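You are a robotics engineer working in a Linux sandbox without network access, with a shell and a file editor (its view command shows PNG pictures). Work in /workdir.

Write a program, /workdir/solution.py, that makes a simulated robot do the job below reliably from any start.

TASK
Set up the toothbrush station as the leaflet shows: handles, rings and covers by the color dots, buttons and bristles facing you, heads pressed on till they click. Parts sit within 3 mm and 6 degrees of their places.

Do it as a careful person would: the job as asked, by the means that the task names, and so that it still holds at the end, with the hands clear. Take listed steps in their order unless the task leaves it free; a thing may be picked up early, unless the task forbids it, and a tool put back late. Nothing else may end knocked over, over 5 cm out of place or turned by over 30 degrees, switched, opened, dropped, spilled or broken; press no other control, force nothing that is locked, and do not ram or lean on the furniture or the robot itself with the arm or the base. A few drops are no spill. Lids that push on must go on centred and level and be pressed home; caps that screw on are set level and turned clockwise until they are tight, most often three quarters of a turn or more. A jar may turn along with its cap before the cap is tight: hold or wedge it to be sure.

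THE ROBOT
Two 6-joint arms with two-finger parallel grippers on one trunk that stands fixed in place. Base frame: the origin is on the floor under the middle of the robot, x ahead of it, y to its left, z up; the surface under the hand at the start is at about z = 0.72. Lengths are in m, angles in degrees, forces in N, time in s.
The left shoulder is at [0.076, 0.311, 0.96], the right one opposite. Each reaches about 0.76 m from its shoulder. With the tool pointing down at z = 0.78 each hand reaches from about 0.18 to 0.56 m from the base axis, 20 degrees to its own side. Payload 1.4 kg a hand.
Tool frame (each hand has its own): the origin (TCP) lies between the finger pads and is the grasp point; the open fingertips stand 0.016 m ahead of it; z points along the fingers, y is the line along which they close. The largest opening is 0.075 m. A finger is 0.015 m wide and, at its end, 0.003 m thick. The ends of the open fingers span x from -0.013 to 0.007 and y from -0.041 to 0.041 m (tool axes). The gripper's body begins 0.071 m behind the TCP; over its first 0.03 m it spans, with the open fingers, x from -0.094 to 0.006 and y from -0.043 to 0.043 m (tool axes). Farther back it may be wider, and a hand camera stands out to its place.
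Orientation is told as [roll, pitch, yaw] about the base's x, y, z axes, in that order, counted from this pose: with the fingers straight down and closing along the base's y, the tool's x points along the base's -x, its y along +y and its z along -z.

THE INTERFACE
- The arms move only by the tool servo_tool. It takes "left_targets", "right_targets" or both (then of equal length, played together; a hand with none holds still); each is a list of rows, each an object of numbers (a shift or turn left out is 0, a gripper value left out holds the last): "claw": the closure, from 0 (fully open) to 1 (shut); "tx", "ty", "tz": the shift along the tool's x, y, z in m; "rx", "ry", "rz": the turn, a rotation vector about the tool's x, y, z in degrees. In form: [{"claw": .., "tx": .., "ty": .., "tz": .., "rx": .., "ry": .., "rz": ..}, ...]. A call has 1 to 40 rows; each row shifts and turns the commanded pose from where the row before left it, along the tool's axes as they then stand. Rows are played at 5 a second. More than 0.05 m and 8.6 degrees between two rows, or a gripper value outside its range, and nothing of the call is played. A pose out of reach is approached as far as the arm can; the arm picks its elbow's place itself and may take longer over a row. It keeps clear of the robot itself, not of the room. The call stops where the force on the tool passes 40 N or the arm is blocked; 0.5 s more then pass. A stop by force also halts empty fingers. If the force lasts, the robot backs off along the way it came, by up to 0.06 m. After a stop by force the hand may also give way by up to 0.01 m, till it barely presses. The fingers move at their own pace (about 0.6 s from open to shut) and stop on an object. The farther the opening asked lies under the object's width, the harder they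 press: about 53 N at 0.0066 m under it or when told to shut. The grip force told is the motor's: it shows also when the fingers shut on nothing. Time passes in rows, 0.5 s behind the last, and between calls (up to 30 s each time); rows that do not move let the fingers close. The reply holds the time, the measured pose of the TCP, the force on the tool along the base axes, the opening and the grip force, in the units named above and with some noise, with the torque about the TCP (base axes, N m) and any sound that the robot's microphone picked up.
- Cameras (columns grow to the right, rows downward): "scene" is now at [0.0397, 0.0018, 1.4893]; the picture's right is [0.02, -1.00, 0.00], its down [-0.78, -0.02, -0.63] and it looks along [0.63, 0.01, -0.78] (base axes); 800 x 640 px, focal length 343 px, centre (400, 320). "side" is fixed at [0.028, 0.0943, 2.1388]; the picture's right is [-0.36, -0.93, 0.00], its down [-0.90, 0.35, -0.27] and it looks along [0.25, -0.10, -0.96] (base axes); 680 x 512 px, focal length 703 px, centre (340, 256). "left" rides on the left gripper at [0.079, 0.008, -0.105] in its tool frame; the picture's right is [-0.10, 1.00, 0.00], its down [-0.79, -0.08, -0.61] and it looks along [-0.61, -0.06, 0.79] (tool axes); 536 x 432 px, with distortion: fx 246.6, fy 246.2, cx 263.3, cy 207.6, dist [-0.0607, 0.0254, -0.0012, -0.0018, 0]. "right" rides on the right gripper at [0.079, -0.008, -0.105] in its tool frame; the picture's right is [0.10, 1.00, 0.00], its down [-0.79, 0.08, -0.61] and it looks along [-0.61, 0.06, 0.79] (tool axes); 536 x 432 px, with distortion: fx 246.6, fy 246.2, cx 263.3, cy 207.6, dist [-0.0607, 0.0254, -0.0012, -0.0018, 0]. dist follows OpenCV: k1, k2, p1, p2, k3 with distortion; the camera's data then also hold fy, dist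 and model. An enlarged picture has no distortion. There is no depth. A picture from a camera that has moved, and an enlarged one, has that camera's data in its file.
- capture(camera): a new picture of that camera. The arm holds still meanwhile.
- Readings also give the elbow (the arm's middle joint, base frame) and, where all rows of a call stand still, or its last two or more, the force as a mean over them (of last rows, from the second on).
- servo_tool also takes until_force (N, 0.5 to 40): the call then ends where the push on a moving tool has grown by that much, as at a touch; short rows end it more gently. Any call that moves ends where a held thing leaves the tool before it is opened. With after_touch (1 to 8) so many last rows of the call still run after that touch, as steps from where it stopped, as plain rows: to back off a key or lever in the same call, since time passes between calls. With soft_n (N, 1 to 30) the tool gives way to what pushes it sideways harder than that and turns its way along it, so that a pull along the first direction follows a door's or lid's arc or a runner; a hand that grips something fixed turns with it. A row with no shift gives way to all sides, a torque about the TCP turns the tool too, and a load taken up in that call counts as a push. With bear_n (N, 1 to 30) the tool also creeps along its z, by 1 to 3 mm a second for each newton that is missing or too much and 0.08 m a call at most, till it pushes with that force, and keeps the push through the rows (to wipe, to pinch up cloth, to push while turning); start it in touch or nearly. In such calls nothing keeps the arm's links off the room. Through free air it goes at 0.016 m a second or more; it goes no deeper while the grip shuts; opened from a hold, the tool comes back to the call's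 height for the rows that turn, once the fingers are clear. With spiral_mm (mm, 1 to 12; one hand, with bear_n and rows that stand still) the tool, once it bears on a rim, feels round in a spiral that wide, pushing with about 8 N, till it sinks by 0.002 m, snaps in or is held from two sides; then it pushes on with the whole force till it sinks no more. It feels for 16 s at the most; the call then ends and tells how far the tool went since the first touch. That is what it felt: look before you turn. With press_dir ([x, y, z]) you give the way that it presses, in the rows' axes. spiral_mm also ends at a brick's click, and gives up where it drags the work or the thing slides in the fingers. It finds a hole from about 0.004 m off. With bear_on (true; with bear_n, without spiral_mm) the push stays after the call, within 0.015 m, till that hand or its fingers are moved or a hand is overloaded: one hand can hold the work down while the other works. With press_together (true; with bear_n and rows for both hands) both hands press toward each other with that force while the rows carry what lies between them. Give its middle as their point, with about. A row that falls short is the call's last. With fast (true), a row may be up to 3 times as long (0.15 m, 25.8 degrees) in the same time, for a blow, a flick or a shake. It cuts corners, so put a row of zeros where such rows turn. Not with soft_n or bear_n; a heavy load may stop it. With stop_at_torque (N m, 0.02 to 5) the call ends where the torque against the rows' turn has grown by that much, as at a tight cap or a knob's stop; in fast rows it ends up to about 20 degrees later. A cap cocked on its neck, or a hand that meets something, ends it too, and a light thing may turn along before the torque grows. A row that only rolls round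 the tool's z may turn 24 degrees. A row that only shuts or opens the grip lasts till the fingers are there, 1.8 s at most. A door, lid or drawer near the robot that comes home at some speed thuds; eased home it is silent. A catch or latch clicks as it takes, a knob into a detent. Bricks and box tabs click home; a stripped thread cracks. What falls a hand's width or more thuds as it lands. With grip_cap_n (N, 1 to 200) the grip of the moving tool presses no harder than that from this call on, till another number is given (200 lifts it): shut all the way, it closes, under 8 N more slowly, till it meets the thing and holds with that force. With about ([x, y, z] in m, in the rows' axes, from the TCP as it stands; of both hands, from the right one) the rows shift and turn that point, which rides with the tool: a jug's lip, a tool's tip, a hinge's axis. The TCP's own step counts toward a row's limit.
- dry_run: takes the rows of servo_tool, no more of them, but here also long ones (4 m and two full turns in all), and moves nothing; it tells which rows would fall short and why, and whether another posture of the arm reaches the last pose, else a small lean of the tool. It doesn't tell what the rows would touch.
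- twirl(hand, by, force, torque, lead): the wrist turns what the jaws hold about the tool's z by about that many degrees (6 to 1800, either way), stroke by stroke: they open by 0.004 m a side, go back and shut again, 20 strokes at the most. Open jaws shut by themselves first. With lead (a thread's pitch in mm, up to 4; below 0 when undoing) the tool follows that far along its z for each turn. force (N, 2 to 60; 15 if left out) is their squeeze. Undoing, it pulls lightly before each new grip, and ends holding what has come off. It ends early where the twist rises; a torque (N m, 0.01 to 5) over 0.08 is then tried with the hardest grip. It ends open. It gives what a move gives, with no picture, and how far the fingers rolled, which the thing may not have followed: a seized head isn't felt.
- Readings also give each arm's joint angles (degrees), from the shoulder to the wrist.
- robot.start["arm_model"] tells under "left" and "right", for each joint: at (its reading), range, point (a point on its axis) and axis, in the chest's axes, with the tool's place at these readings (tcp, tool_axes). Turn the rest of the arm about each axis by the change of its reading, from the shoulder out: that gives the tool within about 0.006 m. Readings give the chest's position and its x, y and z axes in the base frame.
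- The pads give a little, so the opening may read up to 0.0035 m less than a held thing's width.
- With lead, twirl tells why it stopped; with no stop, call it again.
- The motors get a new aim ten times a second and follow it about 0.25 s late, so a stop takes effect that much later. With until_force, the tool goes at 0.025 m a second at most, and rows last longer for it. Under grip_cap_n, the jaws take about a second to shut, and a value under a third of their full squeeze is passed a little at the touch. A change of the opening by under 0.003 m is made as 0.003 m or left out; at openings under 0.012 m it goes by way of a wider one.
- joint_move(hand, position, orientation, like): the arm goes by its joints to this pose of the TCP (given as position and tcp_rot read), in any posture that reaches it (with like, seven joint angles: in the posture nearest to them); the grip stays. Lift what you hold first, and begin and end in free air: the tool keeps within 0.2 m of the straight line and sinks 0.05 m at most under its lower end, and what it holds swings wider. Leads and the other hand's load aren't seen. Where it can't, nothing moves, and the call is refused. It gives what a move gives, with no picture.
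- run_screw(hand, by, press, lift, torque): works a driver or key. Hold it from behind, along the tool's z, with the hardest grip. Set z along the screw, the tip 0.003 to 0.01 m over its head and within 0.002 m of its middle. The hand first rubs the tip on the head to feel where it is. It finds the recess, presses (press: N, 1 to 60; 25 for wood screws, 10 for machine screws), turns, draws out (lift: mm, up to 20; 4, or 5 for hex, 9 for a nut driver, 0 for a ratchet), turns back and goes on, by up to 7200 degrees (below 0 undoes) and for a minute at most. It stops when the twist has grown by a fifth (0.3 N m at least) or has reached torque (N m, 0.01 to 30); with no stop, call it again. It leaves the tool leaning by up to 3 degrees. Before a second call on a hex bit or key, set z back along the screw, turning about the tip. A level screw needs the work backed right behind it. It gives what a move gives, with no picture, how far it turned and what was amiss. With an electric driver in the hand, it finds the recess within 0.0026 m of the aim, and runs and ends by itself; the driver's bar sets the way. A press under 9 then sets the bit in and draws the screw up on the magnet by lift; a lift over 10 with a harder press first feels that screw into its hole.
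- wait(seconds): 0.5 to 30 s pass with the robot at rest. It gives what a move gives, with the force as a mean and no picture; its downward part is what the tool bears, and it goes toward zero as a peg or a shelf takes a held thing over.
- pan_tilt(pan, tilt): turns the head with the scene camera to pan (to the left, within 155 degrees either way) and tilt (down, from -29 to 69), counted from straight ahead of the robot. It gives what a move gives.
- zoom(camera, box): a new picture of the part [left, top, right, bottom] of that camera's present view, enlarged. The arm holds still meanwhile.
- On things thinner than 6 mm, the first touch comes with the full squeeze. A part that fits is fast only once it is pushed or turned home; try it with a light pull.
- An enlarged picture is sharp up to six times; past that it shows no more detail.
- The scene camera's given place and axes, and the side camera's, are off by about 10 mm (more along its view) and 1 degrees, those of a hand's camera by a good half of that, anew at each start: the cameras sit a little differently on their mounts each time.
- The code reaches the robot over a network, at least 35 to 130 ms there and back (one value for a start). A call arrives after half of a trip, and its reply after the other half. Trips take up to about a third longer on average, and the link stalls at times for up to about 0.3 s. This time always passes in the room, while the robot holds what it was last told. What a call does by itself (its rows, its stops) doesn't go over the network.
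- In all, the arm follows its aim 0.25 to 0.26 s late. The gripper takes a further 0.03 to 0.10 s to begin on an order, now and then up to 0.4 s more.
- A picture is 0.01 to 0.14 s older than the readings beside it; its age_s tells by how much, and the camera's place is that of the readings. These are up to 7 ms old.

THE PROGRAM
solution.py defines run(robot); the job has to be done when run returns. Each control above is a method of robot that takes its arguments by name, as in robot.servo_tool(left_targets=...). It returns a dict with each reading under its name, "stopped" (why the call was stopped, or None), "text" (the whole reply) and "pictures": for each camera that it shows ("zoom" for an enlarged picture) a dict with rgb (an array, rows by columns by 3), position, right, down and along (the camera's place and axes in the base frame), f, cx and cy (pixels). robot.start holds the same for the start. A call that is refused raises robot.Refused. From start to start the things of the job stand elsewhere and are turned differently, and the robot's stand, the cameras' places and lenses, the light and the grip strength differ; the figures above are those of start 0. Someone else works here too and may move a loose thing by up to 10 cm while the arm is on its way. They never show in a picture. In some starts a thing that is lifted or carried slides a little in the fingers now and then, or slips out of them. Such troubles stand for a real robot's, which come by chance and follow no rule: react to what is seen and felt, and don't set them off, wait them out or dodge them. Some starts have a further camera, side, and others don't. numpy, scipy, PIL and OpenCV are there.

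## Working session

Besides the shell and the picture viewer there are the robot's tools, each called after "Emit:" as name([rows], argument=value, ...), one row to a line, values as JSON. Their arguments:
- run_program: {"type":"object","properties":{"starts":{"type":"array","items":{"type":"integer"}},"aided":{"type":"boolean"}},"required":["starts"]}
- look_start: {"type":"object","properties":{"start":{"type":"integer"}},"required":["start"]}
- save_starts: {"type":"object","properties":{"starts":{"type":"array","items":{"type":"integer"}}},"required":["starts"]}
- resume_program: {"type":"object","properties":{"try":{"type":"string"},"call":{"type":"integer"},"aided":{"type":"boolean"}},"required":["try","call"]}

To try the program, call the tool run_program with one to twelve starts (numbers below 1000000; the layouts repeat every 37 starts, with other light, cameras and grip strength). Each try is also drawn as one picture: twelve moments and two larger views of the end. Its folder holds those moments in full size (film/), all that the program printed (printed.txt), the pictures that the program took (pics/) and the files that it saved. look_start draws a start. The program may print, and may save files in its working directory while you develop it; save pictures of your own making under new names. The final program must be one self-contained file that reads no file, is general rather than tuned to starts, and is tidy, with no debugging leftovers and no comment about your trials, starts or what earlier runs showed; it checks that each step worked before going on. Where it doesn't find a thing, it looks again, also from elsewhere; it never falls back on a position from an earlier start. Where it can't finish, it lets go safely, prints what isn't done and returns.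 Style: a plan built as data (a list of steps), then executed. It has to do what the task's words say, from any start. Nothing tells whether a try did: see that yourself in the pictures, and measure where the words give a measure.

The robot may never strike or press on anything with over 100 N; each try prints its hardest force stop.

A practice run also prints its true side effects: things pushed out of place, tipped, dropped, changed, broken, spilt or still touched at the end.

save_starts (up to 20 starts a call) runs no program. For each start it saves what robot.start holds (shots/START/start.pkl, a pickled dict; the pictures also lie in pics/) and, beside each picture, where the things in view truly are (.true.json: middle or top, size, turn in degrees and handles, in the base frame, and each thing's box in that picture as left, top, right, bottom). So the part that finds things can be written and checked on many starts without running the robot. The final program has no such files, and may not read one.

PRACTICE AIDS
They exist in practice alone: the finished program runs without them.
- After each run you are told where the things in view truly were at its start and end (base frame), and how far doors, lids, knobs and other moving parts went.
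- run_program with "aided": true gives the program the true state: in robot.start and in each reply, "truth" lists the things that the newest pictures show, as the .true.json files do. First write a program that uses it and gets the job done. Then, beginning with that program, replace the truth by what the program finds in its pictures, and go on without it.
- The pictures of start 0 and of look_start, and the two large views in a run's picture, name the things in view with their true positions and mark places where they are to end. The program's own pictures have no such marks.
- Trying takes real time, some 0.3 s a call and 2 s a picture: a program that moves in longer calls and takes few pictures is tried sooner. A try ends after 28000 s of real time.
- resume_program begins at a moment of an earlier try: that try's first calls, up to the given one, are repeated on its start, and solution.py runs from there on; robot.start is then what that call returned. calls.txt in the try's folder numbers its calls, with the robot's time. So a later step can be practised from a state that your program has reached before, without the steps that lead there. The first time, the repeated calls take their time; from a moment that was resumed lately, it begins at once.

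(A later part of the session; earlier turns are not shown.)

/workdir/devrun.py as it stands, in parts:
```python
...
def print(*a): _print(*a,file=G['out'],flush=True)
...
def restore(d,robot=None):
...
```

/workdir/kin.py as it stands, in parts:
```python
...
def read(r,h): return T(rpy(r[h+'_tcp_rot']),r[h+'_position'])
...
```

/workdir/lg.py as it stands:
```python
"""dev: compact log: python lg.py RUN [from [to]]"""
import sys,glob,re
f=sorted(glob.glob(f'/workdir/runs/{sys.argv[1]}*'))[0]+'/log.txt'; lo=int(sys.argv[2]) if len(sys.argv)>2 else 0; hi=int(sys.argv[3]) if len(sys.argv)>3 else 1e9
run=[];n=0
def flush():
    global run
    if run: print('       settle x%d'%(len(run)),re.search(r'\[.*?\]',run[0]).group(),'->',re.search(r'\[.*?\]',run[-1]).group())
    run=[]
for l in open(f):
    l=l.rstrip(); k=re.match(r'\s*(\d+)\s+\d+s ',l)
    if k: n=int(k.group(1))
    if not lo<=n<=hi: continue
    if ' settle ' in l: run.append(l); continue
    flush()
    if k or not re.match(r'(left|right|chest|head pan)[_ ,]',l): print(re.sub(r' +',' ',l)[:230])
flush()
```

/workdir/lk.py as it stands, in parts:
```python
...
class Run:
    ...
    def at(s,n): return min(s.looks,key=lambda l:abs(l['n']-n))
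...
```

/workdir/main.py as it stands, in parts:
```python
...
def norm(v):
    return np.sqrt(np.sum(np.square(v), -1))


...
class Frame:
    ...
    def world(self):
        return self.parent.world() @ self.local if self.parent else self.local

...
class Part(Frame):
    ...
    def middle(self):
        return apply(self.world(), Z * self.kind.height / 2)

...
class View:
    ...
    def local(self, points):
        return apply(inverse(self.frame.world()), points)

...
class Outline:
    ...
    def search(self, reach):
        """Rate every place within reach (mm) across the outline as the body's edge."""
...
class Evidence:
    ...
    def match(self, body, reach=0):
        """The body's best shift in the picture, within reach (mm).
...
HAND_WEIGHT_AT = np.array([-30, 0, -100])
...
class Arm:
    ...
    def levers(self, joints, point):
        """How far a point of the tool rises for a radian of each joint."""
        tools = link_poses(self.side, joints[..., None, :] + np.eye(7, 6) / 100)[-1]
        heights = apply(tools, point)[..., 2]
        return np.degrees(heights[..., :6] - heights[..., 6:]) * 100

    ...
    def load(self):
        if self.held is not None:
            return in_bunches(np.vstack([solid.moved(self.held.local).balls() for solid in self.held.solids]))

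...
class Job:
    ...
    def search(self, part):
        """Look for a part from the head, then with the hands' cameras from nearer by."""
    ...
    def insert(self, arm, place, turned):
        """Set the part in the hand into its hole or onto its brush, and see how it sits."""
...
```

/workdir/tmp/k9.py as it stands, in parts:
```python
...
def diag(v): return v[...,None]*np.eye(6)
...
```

```bash
cd /workdir && cat src/40_fitting.py
```

```text
# ---------------------------------------------------------------- fitting outlines

class View:
    """An undistorted picture and the frame of the camera that took it."""

    def __init__(self, image, focal, centre, frame):
        self.image, self.focal, self.centre, self.frame = image, focal, np.asarray(centre), frame
        self.size = np.array(image.shape[1::-1])

    def local(self, points):
        return apply(inverse(self.frame.world()), points)

    def pixels(self, local):
        return self.focal * local[..., :2] / np.maximum(local[..., 2:], 1e-3) + self.centre

    def project(self, points):
        return self.pixels(self.local(points))

    def rays(self, pixels):
        flat = (np.asarray(pixels, float) - self.centre) / self.focal
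        return unit(np.concatenate([flat, np.ones_like(flat[..., :1])], -1)) @ self.frame.world()[:3, :3].T

    def on_level(self, pixels, z):
        eye, rays = self.frame.world()[:3, 3], self.rays(pixels)
        return eye + rays * (z - eye[2]) / rays[..., 2:]

    def contains(self, pixels, border=0):
        return ((pixels >= border) & (pixels <= self.size - 1 - border)).all(-1)

    def sample(self, pixels):
        return cv2.remap(self.image, pixels.astype(np.float32), None, cv2.INTER_CUBIC,
                         borderMode=cv2.BORDER_REPLICATE)

    def shade(self, local):
        """How deep points lie in the shadow between the fingers, if this is a hand's view."""
        away = norm(apply(self.frame.local, local) - (-15, 0, -40))
        return np.clip((70 - away) / 35, 0, 1) * (self.frame.parent is not None)


def first_hits(view, pixels, bodies):
    """Distance to, and colour of, the nearest modelled surface behind each pixel."""
    depth, colour = np.full(len(pixels), np.inf), np.full(len(pixels), -1)
    eye, rays = view.frame.world()[:3, 3], view.rays(pixels)
    for body in bodies:
        world = body.world()
        own_eye, own_rays = apply(inverse(world), eye), rays @ world[:3, :3]
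        for piece in body.pieces:
            if piece.shows(own_eye):
                entry = piece.entry(own_eye, own_rays)
                colour[entry < depth] = COLOURS.index(piece.colour)
                depth = np.minimum(depth, entry)
    return depth, colour


class Outline:
    """Points on the visible outline of a body in a view, and the edges found near them."""

    SPACING = 5.0
    STEP_ASIDE = 0.7
    SHEEN_DEPTH = 1.8

    def __init__(self, view, body, bodies):
        self.view, self.body = view, body
        to_view = inverse(view.frame.world()) @ body.world()
        eye = inverse(to_view)[:3, 3]
        found = [self.along(piece, eye) for piece in body.pieces if piece.edges and piece.shows(eye)]
        points, outward, inside, spacing = (np.concatenate(column) for column in zip(*found))
        local = apply(to_view, points)
        pixels = view.pixels(local)
        keep = np.flatnonzero((local[:, 2] > 15) & view.contains(pixels, 4))
        normals = unit((outward[keep] @ to_view[:3, :3].T)[:, :2])
        aside = normals * np.maximum(self.STEP_ASIDE * view.focal / local[keep, 2:], 1.7)
        depth, colour = first_hits(view, np.vstack([pixels[keep] - aside, pixels[keep] + aside]), bodies)
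        depth, colour, distance = depth.reshape(2, -1), colour.reshape(2, -1), norm(local[keep])
        seen = (colour[0] == inside[keep]) & (colour[1] != inside[keep])
        seen &= (depth[0] > distance - 14) & (depth[1] > distance - 4)
        keep = keep[seen]
        self.points, self.pixels, self.normals = points[keep], pixels[keep], normals[seen]
        self.inside, self.spacing = inside[keep], spacing[keep]
        self.scale, self.shade = view.focal / local[keep, 2], view.shade(local[keep])

    def along(self, piece, eye):
        start = piece.points[piece.rim(eye)]
        end = np.roll(start, -1, 0)
        a, b = unit(start - eye), unit(end - eye)
        arc = np.r_[0, np.cumsum(norm(b - a))]
        distance = norm(piece.centre - eye)
        step = max(self.SPACING / self.view.focal, 0.6 / distance, arc[-1] / 160)
        count = int(arc[-1] / step) + 4
        at = np.interp((np.arange(count) + 0.5) * arc[-1] / count, arc, np.arange(len(arc)))
        side, share = at.astype(int), (at % 1)[:, None]
        outward = unit(np.cross(a, b))[side]
        outward *= -np.sign(outward @ (piece.points.mean(0) - eye))[:, None]
        return (start[side] + share * (end - start)[side], outward,
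                np.full(count, COLOURS.index(piece.colour)), np.full(count, arc[-1] / count * distance))

    def search(self, reach):
        """Rate every place within reach (mm) across the outline as the body's edge."""
        self.reach = max(2.5, reach * np.median(self.scale))
        step = max(0.5, self.reach / 14)
        lag = max(1, round(0.9 / step))
        gap = max(lag, round(2.0 / step))
        depth = max(gap, round(self.SHEEN_DEPTH * np.median(self.scale) / step))
        count = int(self.reach / step) + 1
        across = np.arange(-count - depth, count + gap + 1) * step
        line = self.pixels[:, None] + across[:, None] * self.normals[:, None]
        tangent = (self.normals[:, ::-1] * (0.8, -0.8))[:, None]
        profile = (self.view.sample(line + tangent) + self.view.sample(line - tangent)) / 2
        middle = np.arange(depth, len(across) - gap)
        change = profile[:, middle + lag] - profile[:, middle - lag]
        contrast = norm(change)
        fitting = self.colour_fit(profile, middle - depth, middle - gap, middle + gap)
        before, peak, after = contrast[:, :-2], contrast[:, 1:-1], contrast[:, 2:]
        is_peak = (peak >= before) & (peak > after) & self.view.contains(line[:, middle[1:-1]], 2)
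        nudge = 0.5 * (before - after) / np.minimum(before - 2 * peak + after, -1e-6)
        self.offsets = across[middle[1:-1]] + step * nudge * is_peak
        self.rating = is_peak * fitting[:, 1:-1] * peak ** 2 / (peak ** 2 + 18.0 ** 2) * (peak / 60) ** 0.2
        self.polarity = np.tanh(change[:, 1:-1].sum(-1) / (peak + 1))

    def colour_fit(self, profile, deep, inner, outer):
        """How well the colours on both sides speak for an edge of the body.

        Glossy sides fade to grey at the outline; there it is enough that the colour changes the right way.
        """
        kinds, shade = self.inside[:, None], self.shade[:, None]
        member, unlike = membership(profile, kinds, shade), unlikeness(profile, kinds)
        plain = (0.1 + member[:, inner]) * (1.1 - 0.7 * member[:, outer]) / 1.21
        trend = np.clip((unlike[:, outer] - unlike[:, inner]) / 0.08, 0, 1)
        return np.maximum(plain, trend * (0.15 + 0.55 * membership(profile[:, deep], kinds, shade, 1.0)))

    def best_shift(self):
        """How far across itself the outline moves under the best shift in the picture."""
        steps = np.linspace(-self.reach, self.reach, 29)
        near = np.exp(-0.5 * ((self.offsets[:, None] - steps[:, None]) / (self.reach / 12)) ** 2)
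        rated = (near * self.rating[:, None]).max(-1)
        shifts = np.stack(np.meshgrid(steps, steps), -1).reshape(-1, 2)
        shifts = shifts[norm(shifts) <= self.reach]
        moved = shifts @ self.normals.T
        index = np.rint((moved + self.reach) / (steps[1] - steps[0])).astype(int)
        total = rated[np.arange(len(rated)), index].sum(1) * (1 - 0.15 * norm(shifts) / self.reach)
        return moved[np.argmax(total)]

    def linearise(self, free):
        """How far the outline has moved across itself, and its derivatives by the frames."""
        world = apply(self.body.world(), self.points)
        local = self.view.local(world)
        moved = np.sum((self.view.pixels(local) - self.pixels) * self.normals, 1)
        slope = np.c_[self.normals, -np.sum(self.normals * local[:, :2], 1) / local[:, 2]]
        slope = (slope * self.view.focal / local[:, 2:]) @ self.view.frame.world()[:3, :3].T
        jacobian = np.zeros((len(world), 6 * len(free) + 1))
        for index, frame in enumerate(free):
            sign = (frame in self.body.chain()) - (frame in self.view.frame.chain())
            if sign:
                at = frame.world()
                own = sign * slope @ at[:3, :3]
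                lever = np.radians(np.cross(apply(inverse(at), world), own))
                jacobian[:, 6 * index:6 * index + 6] = np.c_[own, lever]
        return moved, jacobian

    def choose(self, expected, width):
        """The likeliest edge near the expected offsets: its offset, rating and polarity."""
        score = self.rating * np.exp(-0.5 * ((self.offsets - expected[:, None]) / width) ** 2)
        pick = np.arange(len(score)), score.argmax(1)
        return self.offsets[pick], self.rating[pick], self.polarity[pick]

    def noise(self):
        return np.hypot(0.3, 0.1 * self.scale)


def fit(views, targets, free, bodies, reach=4.0):
    """Move the free frames, as far as their doubt allows, till the targets' outlines lie on edges.

    Returns for each target the share of its visible outline that does, and that outline's length.
    """
    start = [frame.local.copy() for frame in free]
    prior = np.zeros((6 * len(free) + 1,) * 2)
    prior[-1, -1] = 1 / 0.3 ** 2
    for index, frame in enumerate(free):
        part = slice(6 * index, 6 * index + 6)
        prior[part, part] = np.linalg.inv(frame.covariance + 1e-6 * np.eye(6))
    state, information, first = np.zeros(len(prior)), prior, True
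    while True:
        outlines = [Outline(view, body, bodies) for view in views for body in targets]
        outlines = [outline for outline in outlines if len(outline.points) >= 4]
        for outline in outlines:
            outline.search(reach)
        for narrowing in (0.35, 0.25, 0.18, 0.14):
            information, pull = prior.copy(), -prior @ state
            for outline in outlines:
                moved, jacobian = outline.linearise(free)
                expected = outline.best_shift() if first and reach > 2 else moved
                width = np.maximum(outline.reach * narrowing, 2 * outline.noise())
                offset, rating, polarity = outline.choose(expected, width[:, None])
                jacobian[:, -1] = polarity
                weight = rating / (1 + (2 * (offset - expected) / width) ** 2) ** 2
                weight *= np.minimum(1, outline.spacing / 4) / outline.noise() ** 2
                information += jacobian.T @ (jacobian * weight[:, None])
                pull += jacobian.T @ (weight * (offset - moved - polarity * state[-1]))
            state += np.linalg.solve(information, pull)
            for index, frame in enumerate(free):
                frame.local = start[index] @ from_twist(state[6 * index:6 * index + 6])
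            first = False
        if reach <= 1.0:
            break
        reach = max(1.0, reach / 2.5)
    covariance = np.linalg.inv(information)
    for index, frame in enumerate(free):
        frame.covariance = covariance[6 * index:6 * index + 6, 6 * index:6 * index + 6]
    return {body: support([outline for outline in outlines if outline.body is body]) for body in targets}


def support(outlines, tolerance=0.35):
    """The share of the outlines that lies within the tolerance (mm) of an edge, and their length."""
    good, length = 0.0, 1e-6
    for outline in outlines:
        moved, _ = outline.linearise([])
        slack = np.maximum(1.0, tolerance * outline.scale)
        offset, rating, _ = outline.choose(moved, slack[:, None])
        good += outline.spacing @ ((abs(offset - moved) < slack) * np.minimum(1, rating / 0.3))
        length += outline.spacing.sum()
    return good / length, length
```

```bash
cd /workdir && cat > tmp/op.py <<'EOF'
import sys,re,glob,pickle,collections,numpy as np
W=collections.defaultdict(list); L=collections.defaultdict(list)
for d in sorted(glob.glob('/workdir/runs/0[123]*')):
    try: t=open(d+'/log.txt').read(); C={c[0]:c for c in pickle.load(open(d+'/calls.pkl','rb'))}
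    except Exception: continue
    arm=None
    for line in t.splitlines():
        m=re.search(r'GRASP .*? (left|right) cost',line)
        if m: arm=m[1]
        m=re.match(r' *(\d+) +\d+s gripped (?:\w+ )?(\w+) ([\d.]+)',line)
        if m:
            n=int(m[1]); W[m[2]].append((float(m[3]),d[14:],n))
            if n+1 in C and C[n+1][1]=='servo_tool':
                L[m[2]].append((round(1000*(C[n+1][3][arm+'_position'][2]-C[n][3][arm+'_position'][2]),1),d[14:],n))
for k,v in W.items():
    v.sort(); w=np.array([x[0] for x in v]); print(k,len(v),'open',np.percentile(w,[1,5,50,95,99]).round(1),v[:3],v[-4:])
for k,v in L.items():
    v.sort(); print(k,'lift',np.percentile([x[0] for x in v],[5,50,95]),v[:6])
EOF
python tmp/op.py; cat src/25_solids.py | sed -n 1,45p
```

```text
# ---------------------------------------------------------------- models for keeping clear

FAR = 40.0


@dataclass
class Solid:
    """A box with rounded upright edges.  Slack says how much nearer than usual one may come."""

    at: np.ndarray
    half: np.ndarray
    rounding: float = 0.0
    slack: float = 0.0

    def moved(self, by):
        return Solid(by @ self.at, self.half, self.rounding, self.slack)

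    def distance(self, points):
        over = abs((points - self.at[:3, 3]) @ self.at[:3, :3]) - self.half
        x, y, z = over[..., 0] + self.rounding, over[..., 1] + self.rounding, over[..., 2]
        flat = np.hypot(np.maximum(x, 0), np.maximum(y, 0)) + np.minimum(np.maximum(x, y), 0) - self.rounding
        return np.hypot(np.maximum(flat, 0), np.maximum(z, 0)) + np.minimum(np.maximum(flat, z), 0)

    def balls(self):
        """Balls (x, y, z, radius) that stand in for the solid when it is carried."""
        radius = self.half.min()
        spans = [np.linspace(radius - half, half - radius, 1 + int(np.ceil(3 * (half - radius) / max(radius, 4))))
                 for half in self.half]
        core = corners(*spans)
        rim = (circle(1, 0, 12) if self.rounding else corners((-1, 1), (-1, 0, 1), (0,)))[:, :2] * self.half[:2]
        ends = np.vstack([np.c_[rim, np.full(len(rim), z)] for z in (-self.half[2], self.half[2])])
        return np.c_[apply(self.at, np.vstack([core, ends])), np.r_[np.full(len(core), radius), np.zeros(len(ends))]]


def box(xs, ys, zs, rounding=0.0, slack=0.0):
    spans = np.array([xs, ys, zs], float)
    return Solid(pose(position=spans.mean(1)), abs(spans[:, 1] - spans[:, 0]) / 2, rounding, slack)


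def rod(radius, low, high, slack=0.0):
    return box((-radius, radius), (-radius, radius), (low, high), radius, slack)


def ball_row(start, end, radius, gap=None):
    count = 1 + int(np.ceil(norm(np.subtract(end, start)) / (gap or radius)))Traceback (most recent call last):
  File "/workdir/tmp/op.py", line 14, in <module>
    L[m[2]].append((round(1000*(C[n+1][3][arm+'_position'][2]-C[n][3][arm+'_position'][2]),1),d[14:],n))
                                          ~~~^~~~~~~~~~~~
TypeError: unsupported operand type(s) for +: 'NoneType' and 'str'
```

```bash
cd /workdir && sed -i "s/if n+1 in C and/if arm and n in C and n+1 in C and/" tmp/op.py && python tmp/op.py
```

```text
handle 275 open [22.  22.3 23.2 24.4 25.1] [(20.9, '026_start16', 213), (21.3, '024_start10', 831), (22.0, '026_start16', 172)] [(25.1, '026_start17', 186), (25.1, '031_start102', 1283), (28.8, '024_start13', 179), (28.9, '031_start102', 61)]
ring 208 open [17.6 17.8 18.2 18.9 19.2] [(17.3, '031_start102', 1712), (17.5, '031_start102', 1869), (17.6, '018_start6', 198)] [(19.1, '026_start16', 496), (19.2, '017_start7', 418), (19.2, '028_start44', 279), (19.9, '031_start139', 477)]
head 167 open [12.3 12.5 12.9 13.4 13.5] [(12.2, '020_start9', 476), (12.3, '018_start2', 358), (12.3, '027_start25', 555)] [(13.4, '024_start5', 587), (13.5, '028_start44', 436), (13.5, '028_start44', 574), (13.7, '027_start23', 466)]
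cover 162 open [23.9 24.  24.4 24.7 24.8] [(23.9, '024_start5', 730), (23.9, '026_start17', 650), (23.9, '028_start44', 807)] [(24.8, '027_start22', 691), (24.8, '028_start24', 610), (24.9, '017_start0', 511), (24.9, '017_start0', 621)]
floss 54 open [15.4 15.5 15.7 39.6 39.8] [(15.4, '026_start16', 946), (15.4, '027_start25', 793), (15.4, '028_start62', 747)] [(39.6, '028_start24', 769), (39.6, '028_start55', 809), (39.7, '024_start14', 882), (39.9, '024_start10', 859)]
cup 43 open [38.  38.1 38.5 39.  39.2] [(38.0, '027_start22', 913), (38.1, '016_start0', 372), (38.1, '017_start0', 753)] [(39.0, '026_start18', 1174), (39.0, '031_start139', 692), (39.1, '024_start13', 946), (39.2, '028_start55', 892)]
timer 42 open [18.7 18.8 19.2 19.2 19.4] [(18.6, '026_start17', 65), (18.8, '018_start5', 81), (18.8, '024_start5', 96)] [(19.2, '028_start44', 1167), (19.2, '028_start62', 915), (19.3, '018_start1', 1098), (19.4, '026_start17', 942)]
tube 55 open [19.2 19.6 30.1 32.8 33. ] [(18.9, '018_start2', 741), (19.4, '019_start38', 940), (19.5, '024_start10', 983)] [(32.8, '027_start25', 886), (32.9, '026_start50', 1020), (32.9, '026_start50', 1184), (33.1, '024_start12', 820)]
handle lift [ 0.365 33.25  36.1  ] [(-1.3, '024_start8', 1116), (-1.2, '024_start8', 1051), (-1.2, '024_start8', 1098), (-1.0, '024_start5', 1046), (-0.9, '026_start15', 666), (-0.5, '024_start5', 1094)]
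ring lift [32.3   34.2   36.665] [(27.7, '015_start0', 109), (28.1, '014_start0', 105), (30.5, '031_start139', 477), (31.2, '028_start62', 308), (31.8, '027_start25', 377), (31.9, '018_start3', 314)]
head lift [32.93 34.7  36.27] [(27.8, '015_start0', 273), (28.7, '016_start0', 265), (31.7, '018_start3', 508), (31.7, '027_start25', 514), (32.4, '026_start18', 552), (32.5, '024_start8', 508)]
cover lift [32.905 35.2   37.   ] [(29.3, '016_start0', 306), (31.3, '018_start3', 584), (31.7, '018_start3', 545), (32.2, '026_start15', 698), (32.5, '024_start13', 692), (32.5, '024_start5', 651)]
floss lift [31.165 34.1   36.71 ] [(27.9, '016_start0', 341), (30.4, '027_start21', 749), (31.1, '028_start44', 62), (31.2, '018_start7', 51), (31.4, '026_start15', 896), (31.5, '018_start3', 59)]
cup lift [32.5  34.9  37.38] [(26.3, '016_start0', 372), (32.3, '031_start139', 692), (32.5, '028_start44', 1087), (32.5, '028_start62', 879), (32.9, '024_start14', 960), (33.0, '017_start7', 49)]
timer lift [32.92  35.45  37.975] [(29.4, '016_start0', 411), (32.0, '026_start15', 1107), (32.9, '027_start21', 899), (33.3, '026_start17', 65), (33.8, '018_start5', 81), (33.9, '019_start37', 888)]
tube lift [32.8  35.   37.35] [(29.3, '016_start0', 445), (31.2, '024_start13', 428), (32.8, '018_start7', 836), (32.8, '026_start18', 152), (33.1, '018_start4', 991), (33.5, '026_start50', 389)]
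```

```bash
cd /workdir && python lg.py 024_start13 165 200 | cut -c1-200; python - <<'EOF'
import pickle
for n,name,kw,r in pickle.load(open('/workdir/runs/024_start13/calls.pkl','rb')):
    if 176<n<186 and name!='zoom': print(n,name,[(r[a+'_position'],r[a+'_contact_force'],r[a+'_grip_width']) for a in('left','right')])
EOF
cat > tmp/fk.py <<'EOF'
# first looks of untouched handles
import sys,re,glob,numpy as np
for d in sorted(sum([glob.glob(f'/workdir/runs/{p}*') for p in sys.argv[1:]],[])):
    try: t=open(d+'/log.txt').read().splitlines()
    except Exception: continue
    out=[]
    for i,l in enumerate(t):
        m=re.search(r'GRASP (\w+ )?(\w+) (left|right) cost ([\d.]+) pitch (\S+) side (\S+) z (\S+)',l)
        if not m or 'BLOCKED' in l: continue
        looks=[x for x in t[i+1:i+9] if '  look' in x]
        if not looks: continue
        n=looks[0].split()[0]; looks=[x for x in looks if x.split()[0]==n]
        sh=[float(re.search(m[2]+r' ([\d.]+)/',x)[1]) for x in looks if re.search(m[2]+r' ([\d.]+)/',x)]
        tool=np.array(re.search(r'tool \[(.*?)\]',looks[-1])[1].split(),float)
        if sh and (sh[0]<0.68 or np.linalg.norm(tool[:3])>9): out.append(f'{n} {m[2]} {m[3][0]} c{float(m[4]):.0f} p{m[5]} {sh} {tool[:3].round().astype(int).tolist()}')
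    print(d[14:],' | '.join(out))
EOF
python tmp/fk.py 026 027 028 030 031 | cut -c1-420
```

```text
 167 252s travel right 28 30.9
 171 258s look yellow handle 0.87/428 | tool [-1.8 -0.7 0.4 0.5 -0.3 0.1] yellow handle [-0.2 -1.6 -1.3 -0.0 0.0 0.5]
       settle x2 [-1.4 0.5 0.2 0.3 0.0 0.1] -> [-0.2 -0.2 0.1 0.4 0.3 0.1]
 174 264s look yellow handle 0.96/379 | tool [-0.2 0.2 0.1 0.3 0.0 -0.0] yellow handle [-0.0 -0.5 -0.1 0.1 -0.0 0.3]
       settle x4 [2.0 2.7 2.3 0.1 0.6 -0.1] -> [0.7 -0.1 0.7 0.4 0.3 -0.0]
 179 270s gripped yellow handle 28.8 38.7
 181 272s look yellow handle 0.88/309 | tool [0.0 0.0 0.0 0.0 0.0 0.0] yellow handle [1.2 1.9 0.5 1.5 -0.0 2.2]
 181 272s put yellow handle 3.8 home [30.0 -93.0 -22.0] 0.0
 181 272s travel right 28 17.0
 185 281s look st 0.99/717 yellow handle 0.94/383 | tool [1.2 0.6 0.3 -0.3 0.3 -0.6] yellow handle [-0.5 -0.2 0.0 -0.2 0.4 -0.2]
       settle x5 [-1.1 0.1 -0.4 -0.4 0.6 0.3] -> [-0.2 -0.2 0.3 -0.1 -0.1 0.3]
 193 289s look st 0.99/708 yellow handle 0.97/233 | tool [0.4 0.0 0.1 0.0 0.1 -0.1] yellow handle [-0.3 -0.2 -0.0 -0.1 0.1 -0.1]
       settle x1 [-0.7 -0.4 0.2 -0.1 -0.0 0.2] -> [-0.7 -0.4 0.2 -0.1 -0.0 0.2]
 193 289s lined up yellow handle [1.6 0.8 5.1 -0.3 -0.1 0.3]
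 197 292s look st 0.99/723 yellow handle 0.96/207 | tool [-0.4 0.1 0.2 0.0 -0.0 0.0] yellow handle [0.2 -0.1 0.1 -0.1 -0.3 -0.0]
 197 292s lowered yellow handle [-0.4 -0.3 -3.7 -0.7 0.3 0.4]
 198 296s seated yellow handle [1.0 0.2 0.6 -0.6 0.2 0.3] [-0.9, 0.5, 0.6]
177 servo_tool [([0.2584, 0.4761, 1.0248], [-0.3, -0.2, 0.0], 0.0342), ([0.4413, -0.4118, 0.7552], [3.5, -0.6, -1.3], 0.0401)]
178 servo_tool [([0.2584, 0.4761, 1.0248], [-0.1, 0.2, -0.7], 0.0342), ([0.4413, -0.4116, 0.7552], [4.8, -1.1, 0.3], 0.0288)]
179 servo_tool [([0.2584, 0.4761, 1.0248], [-0.3, -0.6, -0.1], 0.0342), ([0.4411, -0.4115, 0.755], [2.5, 0.7, -0.3], 0.0288)]
180 servo_tool [([0.2584, 0.4761, 1.0248], [0.6, 0.1, 0.0], 0.0342), ([0.4405, -0.4121, 0.7862], [4.0, -1.0, -1.4], 0.0232)]
182 servo_tool [([0.2584, 0.4761, 1.0248], [0.1, -0.7, 0.0], 0.0342), ([0.4784, -0.1627, 0.8383], [0.4, 0.6, -1.9], 0.0232)]
183 joint_move [([0.2584, 0.4761, 1.0248], [-0.1, -0.4, -0.9], 0.0342), ([0.4781, -0.1624, 0.838], [-0.7, 0.2, -1.0], 0.0232)]
026_start15 301 handle r c5 p30 [0.08, 0.93] [-3, 3, 2] | 1098 timer r c9 p50 [0.63, 0.6] [1, 0, 1]
026_start16 1045 tube l c6 p65 [0.56, 0.62] [-1, 0, 0]
026_start17 56 timer r c28 p70 [0.63, 0.09] [4, 5, 2] | 931 timer r c3 p50 [0.67, 0.67] [0, 0, 0]
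026_start18 1130 tube l c14 p20 [0.64, 0.69] [0, -1, 0]
026_start19 
026_start50 
027_start20 
027_start21 
027_start22 950 timer r c3 p40 [0.63, 0.53] [2, 1, 2]
027_start23 
027_start24 
027_start25 868 tube l c4 p30 [0.89, 0.91] [1, -11, -3] | 875 tube l c6 p30 [0.48, 0.85] [-2, 1, 0]
028_start24 
028_start41 
028_start44 1119 timer l c3 p55 [0.63, 0.63] [1, 0, 0]
028_start55 
028_start60 
028_start62 
030_start102 52 handle l c24 p80 [0.28, 0.34] [-12, 1, -7] | 61 handle l c29 p80 [0.28, 0.86] [-3, -1, 0] | 182 handle l c26 p80 [0.58, 0.79] [-1, 2, 1]
030_start139 56 handle l c23 p80 [0.39, 0.46] [-18, 3, -7] | 190 handle l c26 p80 [0.51, 0.92] [-1, 0, 0] | 414 ring l c10 p50 [0.42, 0.81] [1, 1, -1]
030_start14 
030_start28 99 handle l c25 p80 [0.37, 0.44] [-16, 2, -8] | 171 handle l c24 p80 [0.67, 0.88] [-3, -19, 2]
030_start51 
030_start65 54 handle l c23 p80 [0.39, 0.47] [-14, 3, -5] | 285 ring l c14 p50 [0.44, 0.89] [1, 3, -2] | 504 ring l c14 p40 [0.65, 0.65] [1, -1, 0]
031_start102 52 handle l c25 p80 [0.27, 0.45] [-18, 3, -8] | 236 handle l c36 p90 [0.34, 0.82] [0, -2, -4] | 842 ring r c12 p0 [0.17, 0.16] [0, 0, 0] | 883 ring l c41 p40 [0.3, 0.89] [-3, 2, 0] | 932 ring l c21 p30 [0.11, 0.08] [0, 0, 0] | 948 ring l c20 p30 [0.04, 0.05] [0, -1, 0] | 959 ring r c12 p0 [0.62, 0.82] [0, 0, -1] | 1082 ring l c21 p30 [0.09, 0.09] [0, 0, 0] | 1093 ring l c21 p30 [0.08, 0.09] [0, 0, 0] | 1
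031_start139 56 handle l c23 p80 [0.41, 0.5] [-18, 3, -6] | 716 ring r c19 p30 [0.06, 0.04] [6, 2, 2] | 727 ring r c22 p30 [0.05, 0.08] [7, 3, 2] | 738 ring r c24 p30 [0.05, 0.15] [4, 3, 2] | 792 ring r c27 p30 [0.06, 0.14] [5, -2, 1] | 803 ring r c29 p30 [0.07, 0.13] [3, -3, 3] | 814 ring r c29 p30 [0.05, 0.08] [3, -2, 1] | 825 ring r c30 p20 [0.05, 0.24] [6, 5, 3] | 836 ring r c31 p40 [0.07, 0.04] [0, 0, 0] | 847 r
031_start14 
031_start28 91 handle l c25 p80 [0.35, 0.41] [-16, 1, -7] | 222 handle l c4 p60 [0.63, 0.97] [-2, -1, -2]
031_start51 
031_start65 54 handle l c23 p80 [0.39, 0.45] [-15, 2, -5] | 183 handle l c26 p80 [0.31, 0.87] [-1, 2, 2]
```

```bash
cd /workdir && cat > tmp/bl.py <<'EOF'
import sys; sys.path.insert(0,'/workdir')
from lk import *
import main as m
m.note=lambda *a:0
np.set_printoptions(suppress=True,linewidth=200,precision=1)
R=Run(sys.argv[1]); name=sys.argv[2]
for l in R.looks:
    if l['kind']!='look' or l['n']>int(sys.argv[3]): continue
    job=devrun.restore(l['state']); a=job.scene.arms[l['arm']]
    if a.name!=name: continue
    print(l['n'],job.scene.parts[l['parts'][0]],a.joints,'lev',a.levers(a.joints,HAND_WEIGHT_AT)[1:].round(),'err',a.error[6:12]+a.error[12:])
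EOF
python -W ignore tmp/bl.py 031_start65 left 240 | cut -c1-200; sed -n '/def link_poses/,/^def solve/p' src/10_geometry.py
```

```text
54 the green handle [ 2.5 66.1 47.  82.8 87.4  0.6] lev [-438. -197.   52.   -3.    1.] err [-0.  -0.1 -0.1 -5.1 -0.3  0.8]
63 the green handle [ 2.3 61.6 56.6 78.  86.3  0.3] lev [-424. -192.   53.   -4.    1.] err [-0.   0.2 -0.1 -5.4 -0.   0.8]
66 the green handle [ 2.3 63.3 61.9 70.5 86.   0.3] lev [-419. -183.   51.   -4.    1.] err [ 0.   0.1 -0.  -5.3 -0.   0.8]
71 the green handle [ 2.4 60.4 59.9 75.5 86.   0.2] lev [-420. -190.   52.   -4.    1.] err [ 0.   0.1  0.  -5.4 -0.1  0.8]
74 the green handle [-40.8  31.1 152.  -59.   21.1 -27.8] lev [-262. -126.  -79.  -33.    1.] err [-0.   0.1 -0.  -5.4 -0.1  0.8]
85 the green handle [-47.1  37.5 150.8 -51.7  16.1 -39.1] lev [-246.  -86.  -62.  -44.    2.] err [-0.   0.1 -0.  -5.4 -0.1  0.8]
92 the green handle [-38.4   9.5 139.9  13.   45.5 -60.3] lev [-253. -209.  -33.  -36.    1.] err [ 0.  -0.1  0.2 -5.9 -0.6  0.7]
95 the green handle [-28.2  22.1 139.1  -6.8  50.4 -47.9] lev [-283. -184.  -48.  -31.    1.] err [-0.1  0.   0.  -5.9 -0.9  0.9]
100 the green handle [-28.3  14.6 137.2   2.7  50.4 -47.9] lev [-284. -217.  -48.  -31.    1.] err [-0.  -0.   0.  -5.8 -0.8  0.9]
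104 the green handle [ 44.5  45.7  82.   18.2 122.3  30.4] lev [-484. -296.  -65.   24.   -1.] err [-0.   0.1  0.  -5.8 -0.7  0.9]
110 the green handle [ 44.5  46.4  82.6  16.2 121.9  30.5] lev [-486. -295.  -67.   24.   -1.] err [-0.   0.1  0.  -5.8 -0.7  0.6]
113 the green handle [ 44.5  46.5  82.5  16.3 122.1  31. ] lev [-486. -295.  -66.   24.   -1.] err [-0.   0.1 -0.  -5.6 -0.7  0.6]
116 the green handle [ 44.5  47.4  82.6  16.  122.1  30.9] lev [-485. -291.  -65.   24.   -1.] err [-0.   0.  -0.  -5.6 -0.7  0.6]
123 the green handle [ 48.1  40.2  90.7  17.4 124.4  34.8] lev [-455. -285.  -60.   26.   -1.] err [-0.   0.  -0.  -5.6 -0.7  0.6]
183 the pink handle [10.2 60.3 58.5 76.5 85.5  8.1] lev [-423. -194.   50.   -7.    1.] err [-0.   0.1  0.1 -5.8 -0.6  0.7]
187 the pink handle [10.  59.7 70.8 64.8 83.7  8. ] lev [-403. -175.   50.   -9.    1.] err [ 0.1  0.2  0.2 -5.9 -0.   0.8]
192 the pink handle [10.1 56.7 67.6 70.5 83.7  8.1] lev [-408. -187.   49.   -9.    1.] err [ 0.1  0.2  0.2 -6.1  0.1  0.7]
196 the pink handle [-50.7  39.2 134.5 -32.5  14.4 -45.6] lev [-308. -142.  -55.  -48.    1.] err [-0.   0.2  0.1 -6.  -0.3  0.7]
210 the pink handle [-56.2  45.  126.9  -4.5  10.2 -72.6] lev [-298. -112.  -18.  -61.    1.] err [-0.   0.2  0.1 -6.  -0.4  0.7]
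217 the pink handle [-54.6  25.4 125.5  25.9  30.7 -81.1] lev [-289. -176.   -5.  -50.    1.] err [ 0.1  0.2  0.2 -5.8  0.1  1. ]
221 the pink handle [-43.4  32.4 126.4   2.   34.8 -62.2] lev [-320. -179.  -34.  -44.    1.] err [ 0.   0.5 -0.2 -5.8 -0.3  0.6]
226 the pink handle [-43.6  25.8 125.3  10.2  34.7 -62. ] lev [-319. -203.  -33.  -45.    1.] err [-0.   0.6 -0.2 -5.3 -0.7  1. ]
230 the pink handle [ 51.2  53.   74.6  11.1 132.   31.4] lev [-517. -306.  -76.   29.   -1.] err [-0.   0.5 -0.3 -5.6 -0.5  0.8]
239 the pink handle [ 51.1  52.9  77.2   6.9 130.1  29.2] lev [-516. -305.  -79.   27.   -1.] err [-0.   0.5 -0.2 -5.5 -0.5  0.8]
def link_poses(side, joints):
    """Poses of the six links and the tool in the robot's base frame."""
    q = np.moveaxis(np.asarray(joints, float), -1, 0)
    links = [shift(*SHOULDER * (1, side, 1)) @ turn(Z, -side * q[0])]
    for step in (shift(x=SHOULDER_OFFSET) @ turn(Y, q[1]),
                 shift(z=UPPER_ARM) @ turn(Y, q[2]),
                 shift(-ELBOW_OFFSET, 0, FOREARM) @ turn(Y, q[3]),
                 shift(z=WRIST) @ turn(X, -side * (q[4] - 90)),
                 turn(Z, -side * q[5]),
                 shift(*TOOL)):
        links.append(links[-1] @ step)
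    return links


def solve_joints(side, tool):
```

```bash
cd /workdir && cat > tmp/t1.py <<'EOF'
import sys; sys.path.insert(0,'/workdir')
from lk import *
import main as m
m.note=lambda *a:0
np.set_printoptions(suppress=True,linewidth=200,precision=1)
for run,ns in (('031_start65',(54,63,183,187)),('031_start28',(91,))):
  R=Run(run)
  for n in ns:
    l=R.at(n); job,S,views=R.load(l); p=S.parts[l['parts'][0]]; a=S.arms[l['arm']]
    print(run,l['n'],p,p.middle(),p.local[:3,2],np.sqrt(np.diag(p.covariance)),'tool',a.tool.world()[:3,3],np.sqrt(np.diag(a.tool.covariance)), a.error)
EOF
python -W ignore tmp/t1.py; python lg.py 031_start65 45 72 | cut -c1-200;  python -W ignore lk.py 031_start65 4 480 54b 54 63b 63 183b 183 187b
```

```text
031_start65 54 the green handle [ -6.5 341.1 -17.4] [ 1. -0. -0.] [1.5 4.  4.  0.3 0.4 0.6] tool [  0.9 343.4  38.3] [3.4 3.7 3.3 0.7 0.8 0.6] [-20.4   6.8  -8.   -0.2  -0.6   0.8  -0.   -0.1  -0.1  -5.1  -0.3   0.8   0.   -0.   -0.   -0.    0.    0. ]
031_start65 63 the green handle [-21.1 341.1 -15.8] [ 1. -0.  0.] [1.1 4.  4.  0.3 0.4 0.5] tool [-14.3 342.5  31.8] [2.6 2.7 1.7 0.6 0.6 0.4] [-21.2   5.9  -7.5  -0.4  -0.4   0.8  -0.    0.1  -0.1  -5.3  -0.    0.8  -0.    0.1   0.   -0.2  -0.    0. ]
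031_start65 183 the pink handle [ -6.4 276.  -17.4] [ 1. -0.  0.] [1.5 4.  4.  0.3 0.4 0.7] tool [-22.3 279.5  37.3] [2.7 2.6 2.3 0.6 0.7 0.5] [-21.8   9.2  -7.4   0.2  -0.4   0.8  -0.    0.1   0.1  -5.8  -0.6   0.7  -0.   -0.   -0.   -0.    0.   -0. ]
031_start65 187 the pink handle [-17.3 279.  -16.5] [1. 0. 0.] [3.7 6.5 5.  0.8 0.9 1.2] tool [-41.8 280.2  -9.7] [4.1 5.  3.1 1.1 0.8 0.7] [-21.7   9.3  -8.    0.2  -0.4   0.8   0.    0.    0.2  -5.8  -0.5   0.8   0.    0.1  -0.   -0.1   0.5   0. ]
031_start28 91 the green handle [ -6.4 340.9 -17.5] [ 1. -0. -0.] [1.5 4.  4.  0.3 0.4 0.8] tool [  2.6 344.8  36.9] [3.4 3.7 3.4 0.7 0.8 0.6] [-21.1   8.3  14.5   0.2   0.8   0.3   0.1   0.4   0.7  -7.6   0.2   0.7   0.   -0.    0.   -0.    0.    0. ]
 45 66s look st 1.00/1283 mat 0.50/650 | tool [-0.8 1.4 1.1 -0.2 -0.1 0.0]
 45 66s travel right 28 40.0
 47 72s == saved green handle
 49 72s GRASP green handle left cost 22.8 pitch 80 side -0 z 75 open 40 cpu 22
 50 77s travel left 28 27.6
 54 82s look green handle 0.39/420 | tool [-0.4 0.0 3.7 -0.0 0.1 0.0] green handle [-0.8 -0.2 -0.5 0.0 0.0 0.0]
 54 82s look green handle 0.45/404 | tool [-14.6 2.3 -4.8 1.1 -5.4 -0.1] green handle [-2.9 0.8 18.2 -0.2 1.7 0.7]
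 56 82s SURVEY green handle at [-21. 341. -16.] tilt 90
 56 82s TROUBLE the green handle has moved
 58 82s GRASP green handle left cost 19.8 pitch 80 side -0 z 75 open 40 cpu 27
 59 89s travel left 28 26.1
 63 92s look green handle 0.92/417 | tool [0.9 -0.0 -1.1 -0.1 0.1 0.0] green handle [0.4 0.5 1.8 -0.1 0.1 -0.1]
       settle x2 [1.5 -1.2 0.6 -0.0 0.2 0.0] -> [-0.9 -0.1 -0.2 -0.4 -0.2 0.0]
 66 96s look green handle 0.85/393 | tool [0.9 0.3 -0.3 -0.0 0.0 -0.0] green handle [0.3 -0.1 0.8 0.0 0.0 -0.1]
       settle x2 [1.6 -0.3 -0.5 0.0 0.0 0.0] -> [0.5 -0.2 -0.5 -0.0 -0.1 0.0]
 69 100s gripped green handle 22.9 35.3
 71 102s look green handle 0.96/327 | tool [0.0 0.0 0.0 0.0 0.0 0.0] green handle [-0.8 0.0 0.3 -0.2 0.4 -0.1]
 71 102s put green handle 18.0 upright [-75.0 462.0 -42.0] -30.0
 71 102s travel left 28 35.5
54 the green handle share 0.39 [-0.8 -0.2 -0.5  0.   0.   0. ]
63 the green handle share 0.92 [ 0.4  0.5  1.8 -0.1  0.1 -0.1]
183 the pink handle share 0.86 [ -0.6   2.8 -10.8  -0.1  -0.3  -1.3]
```

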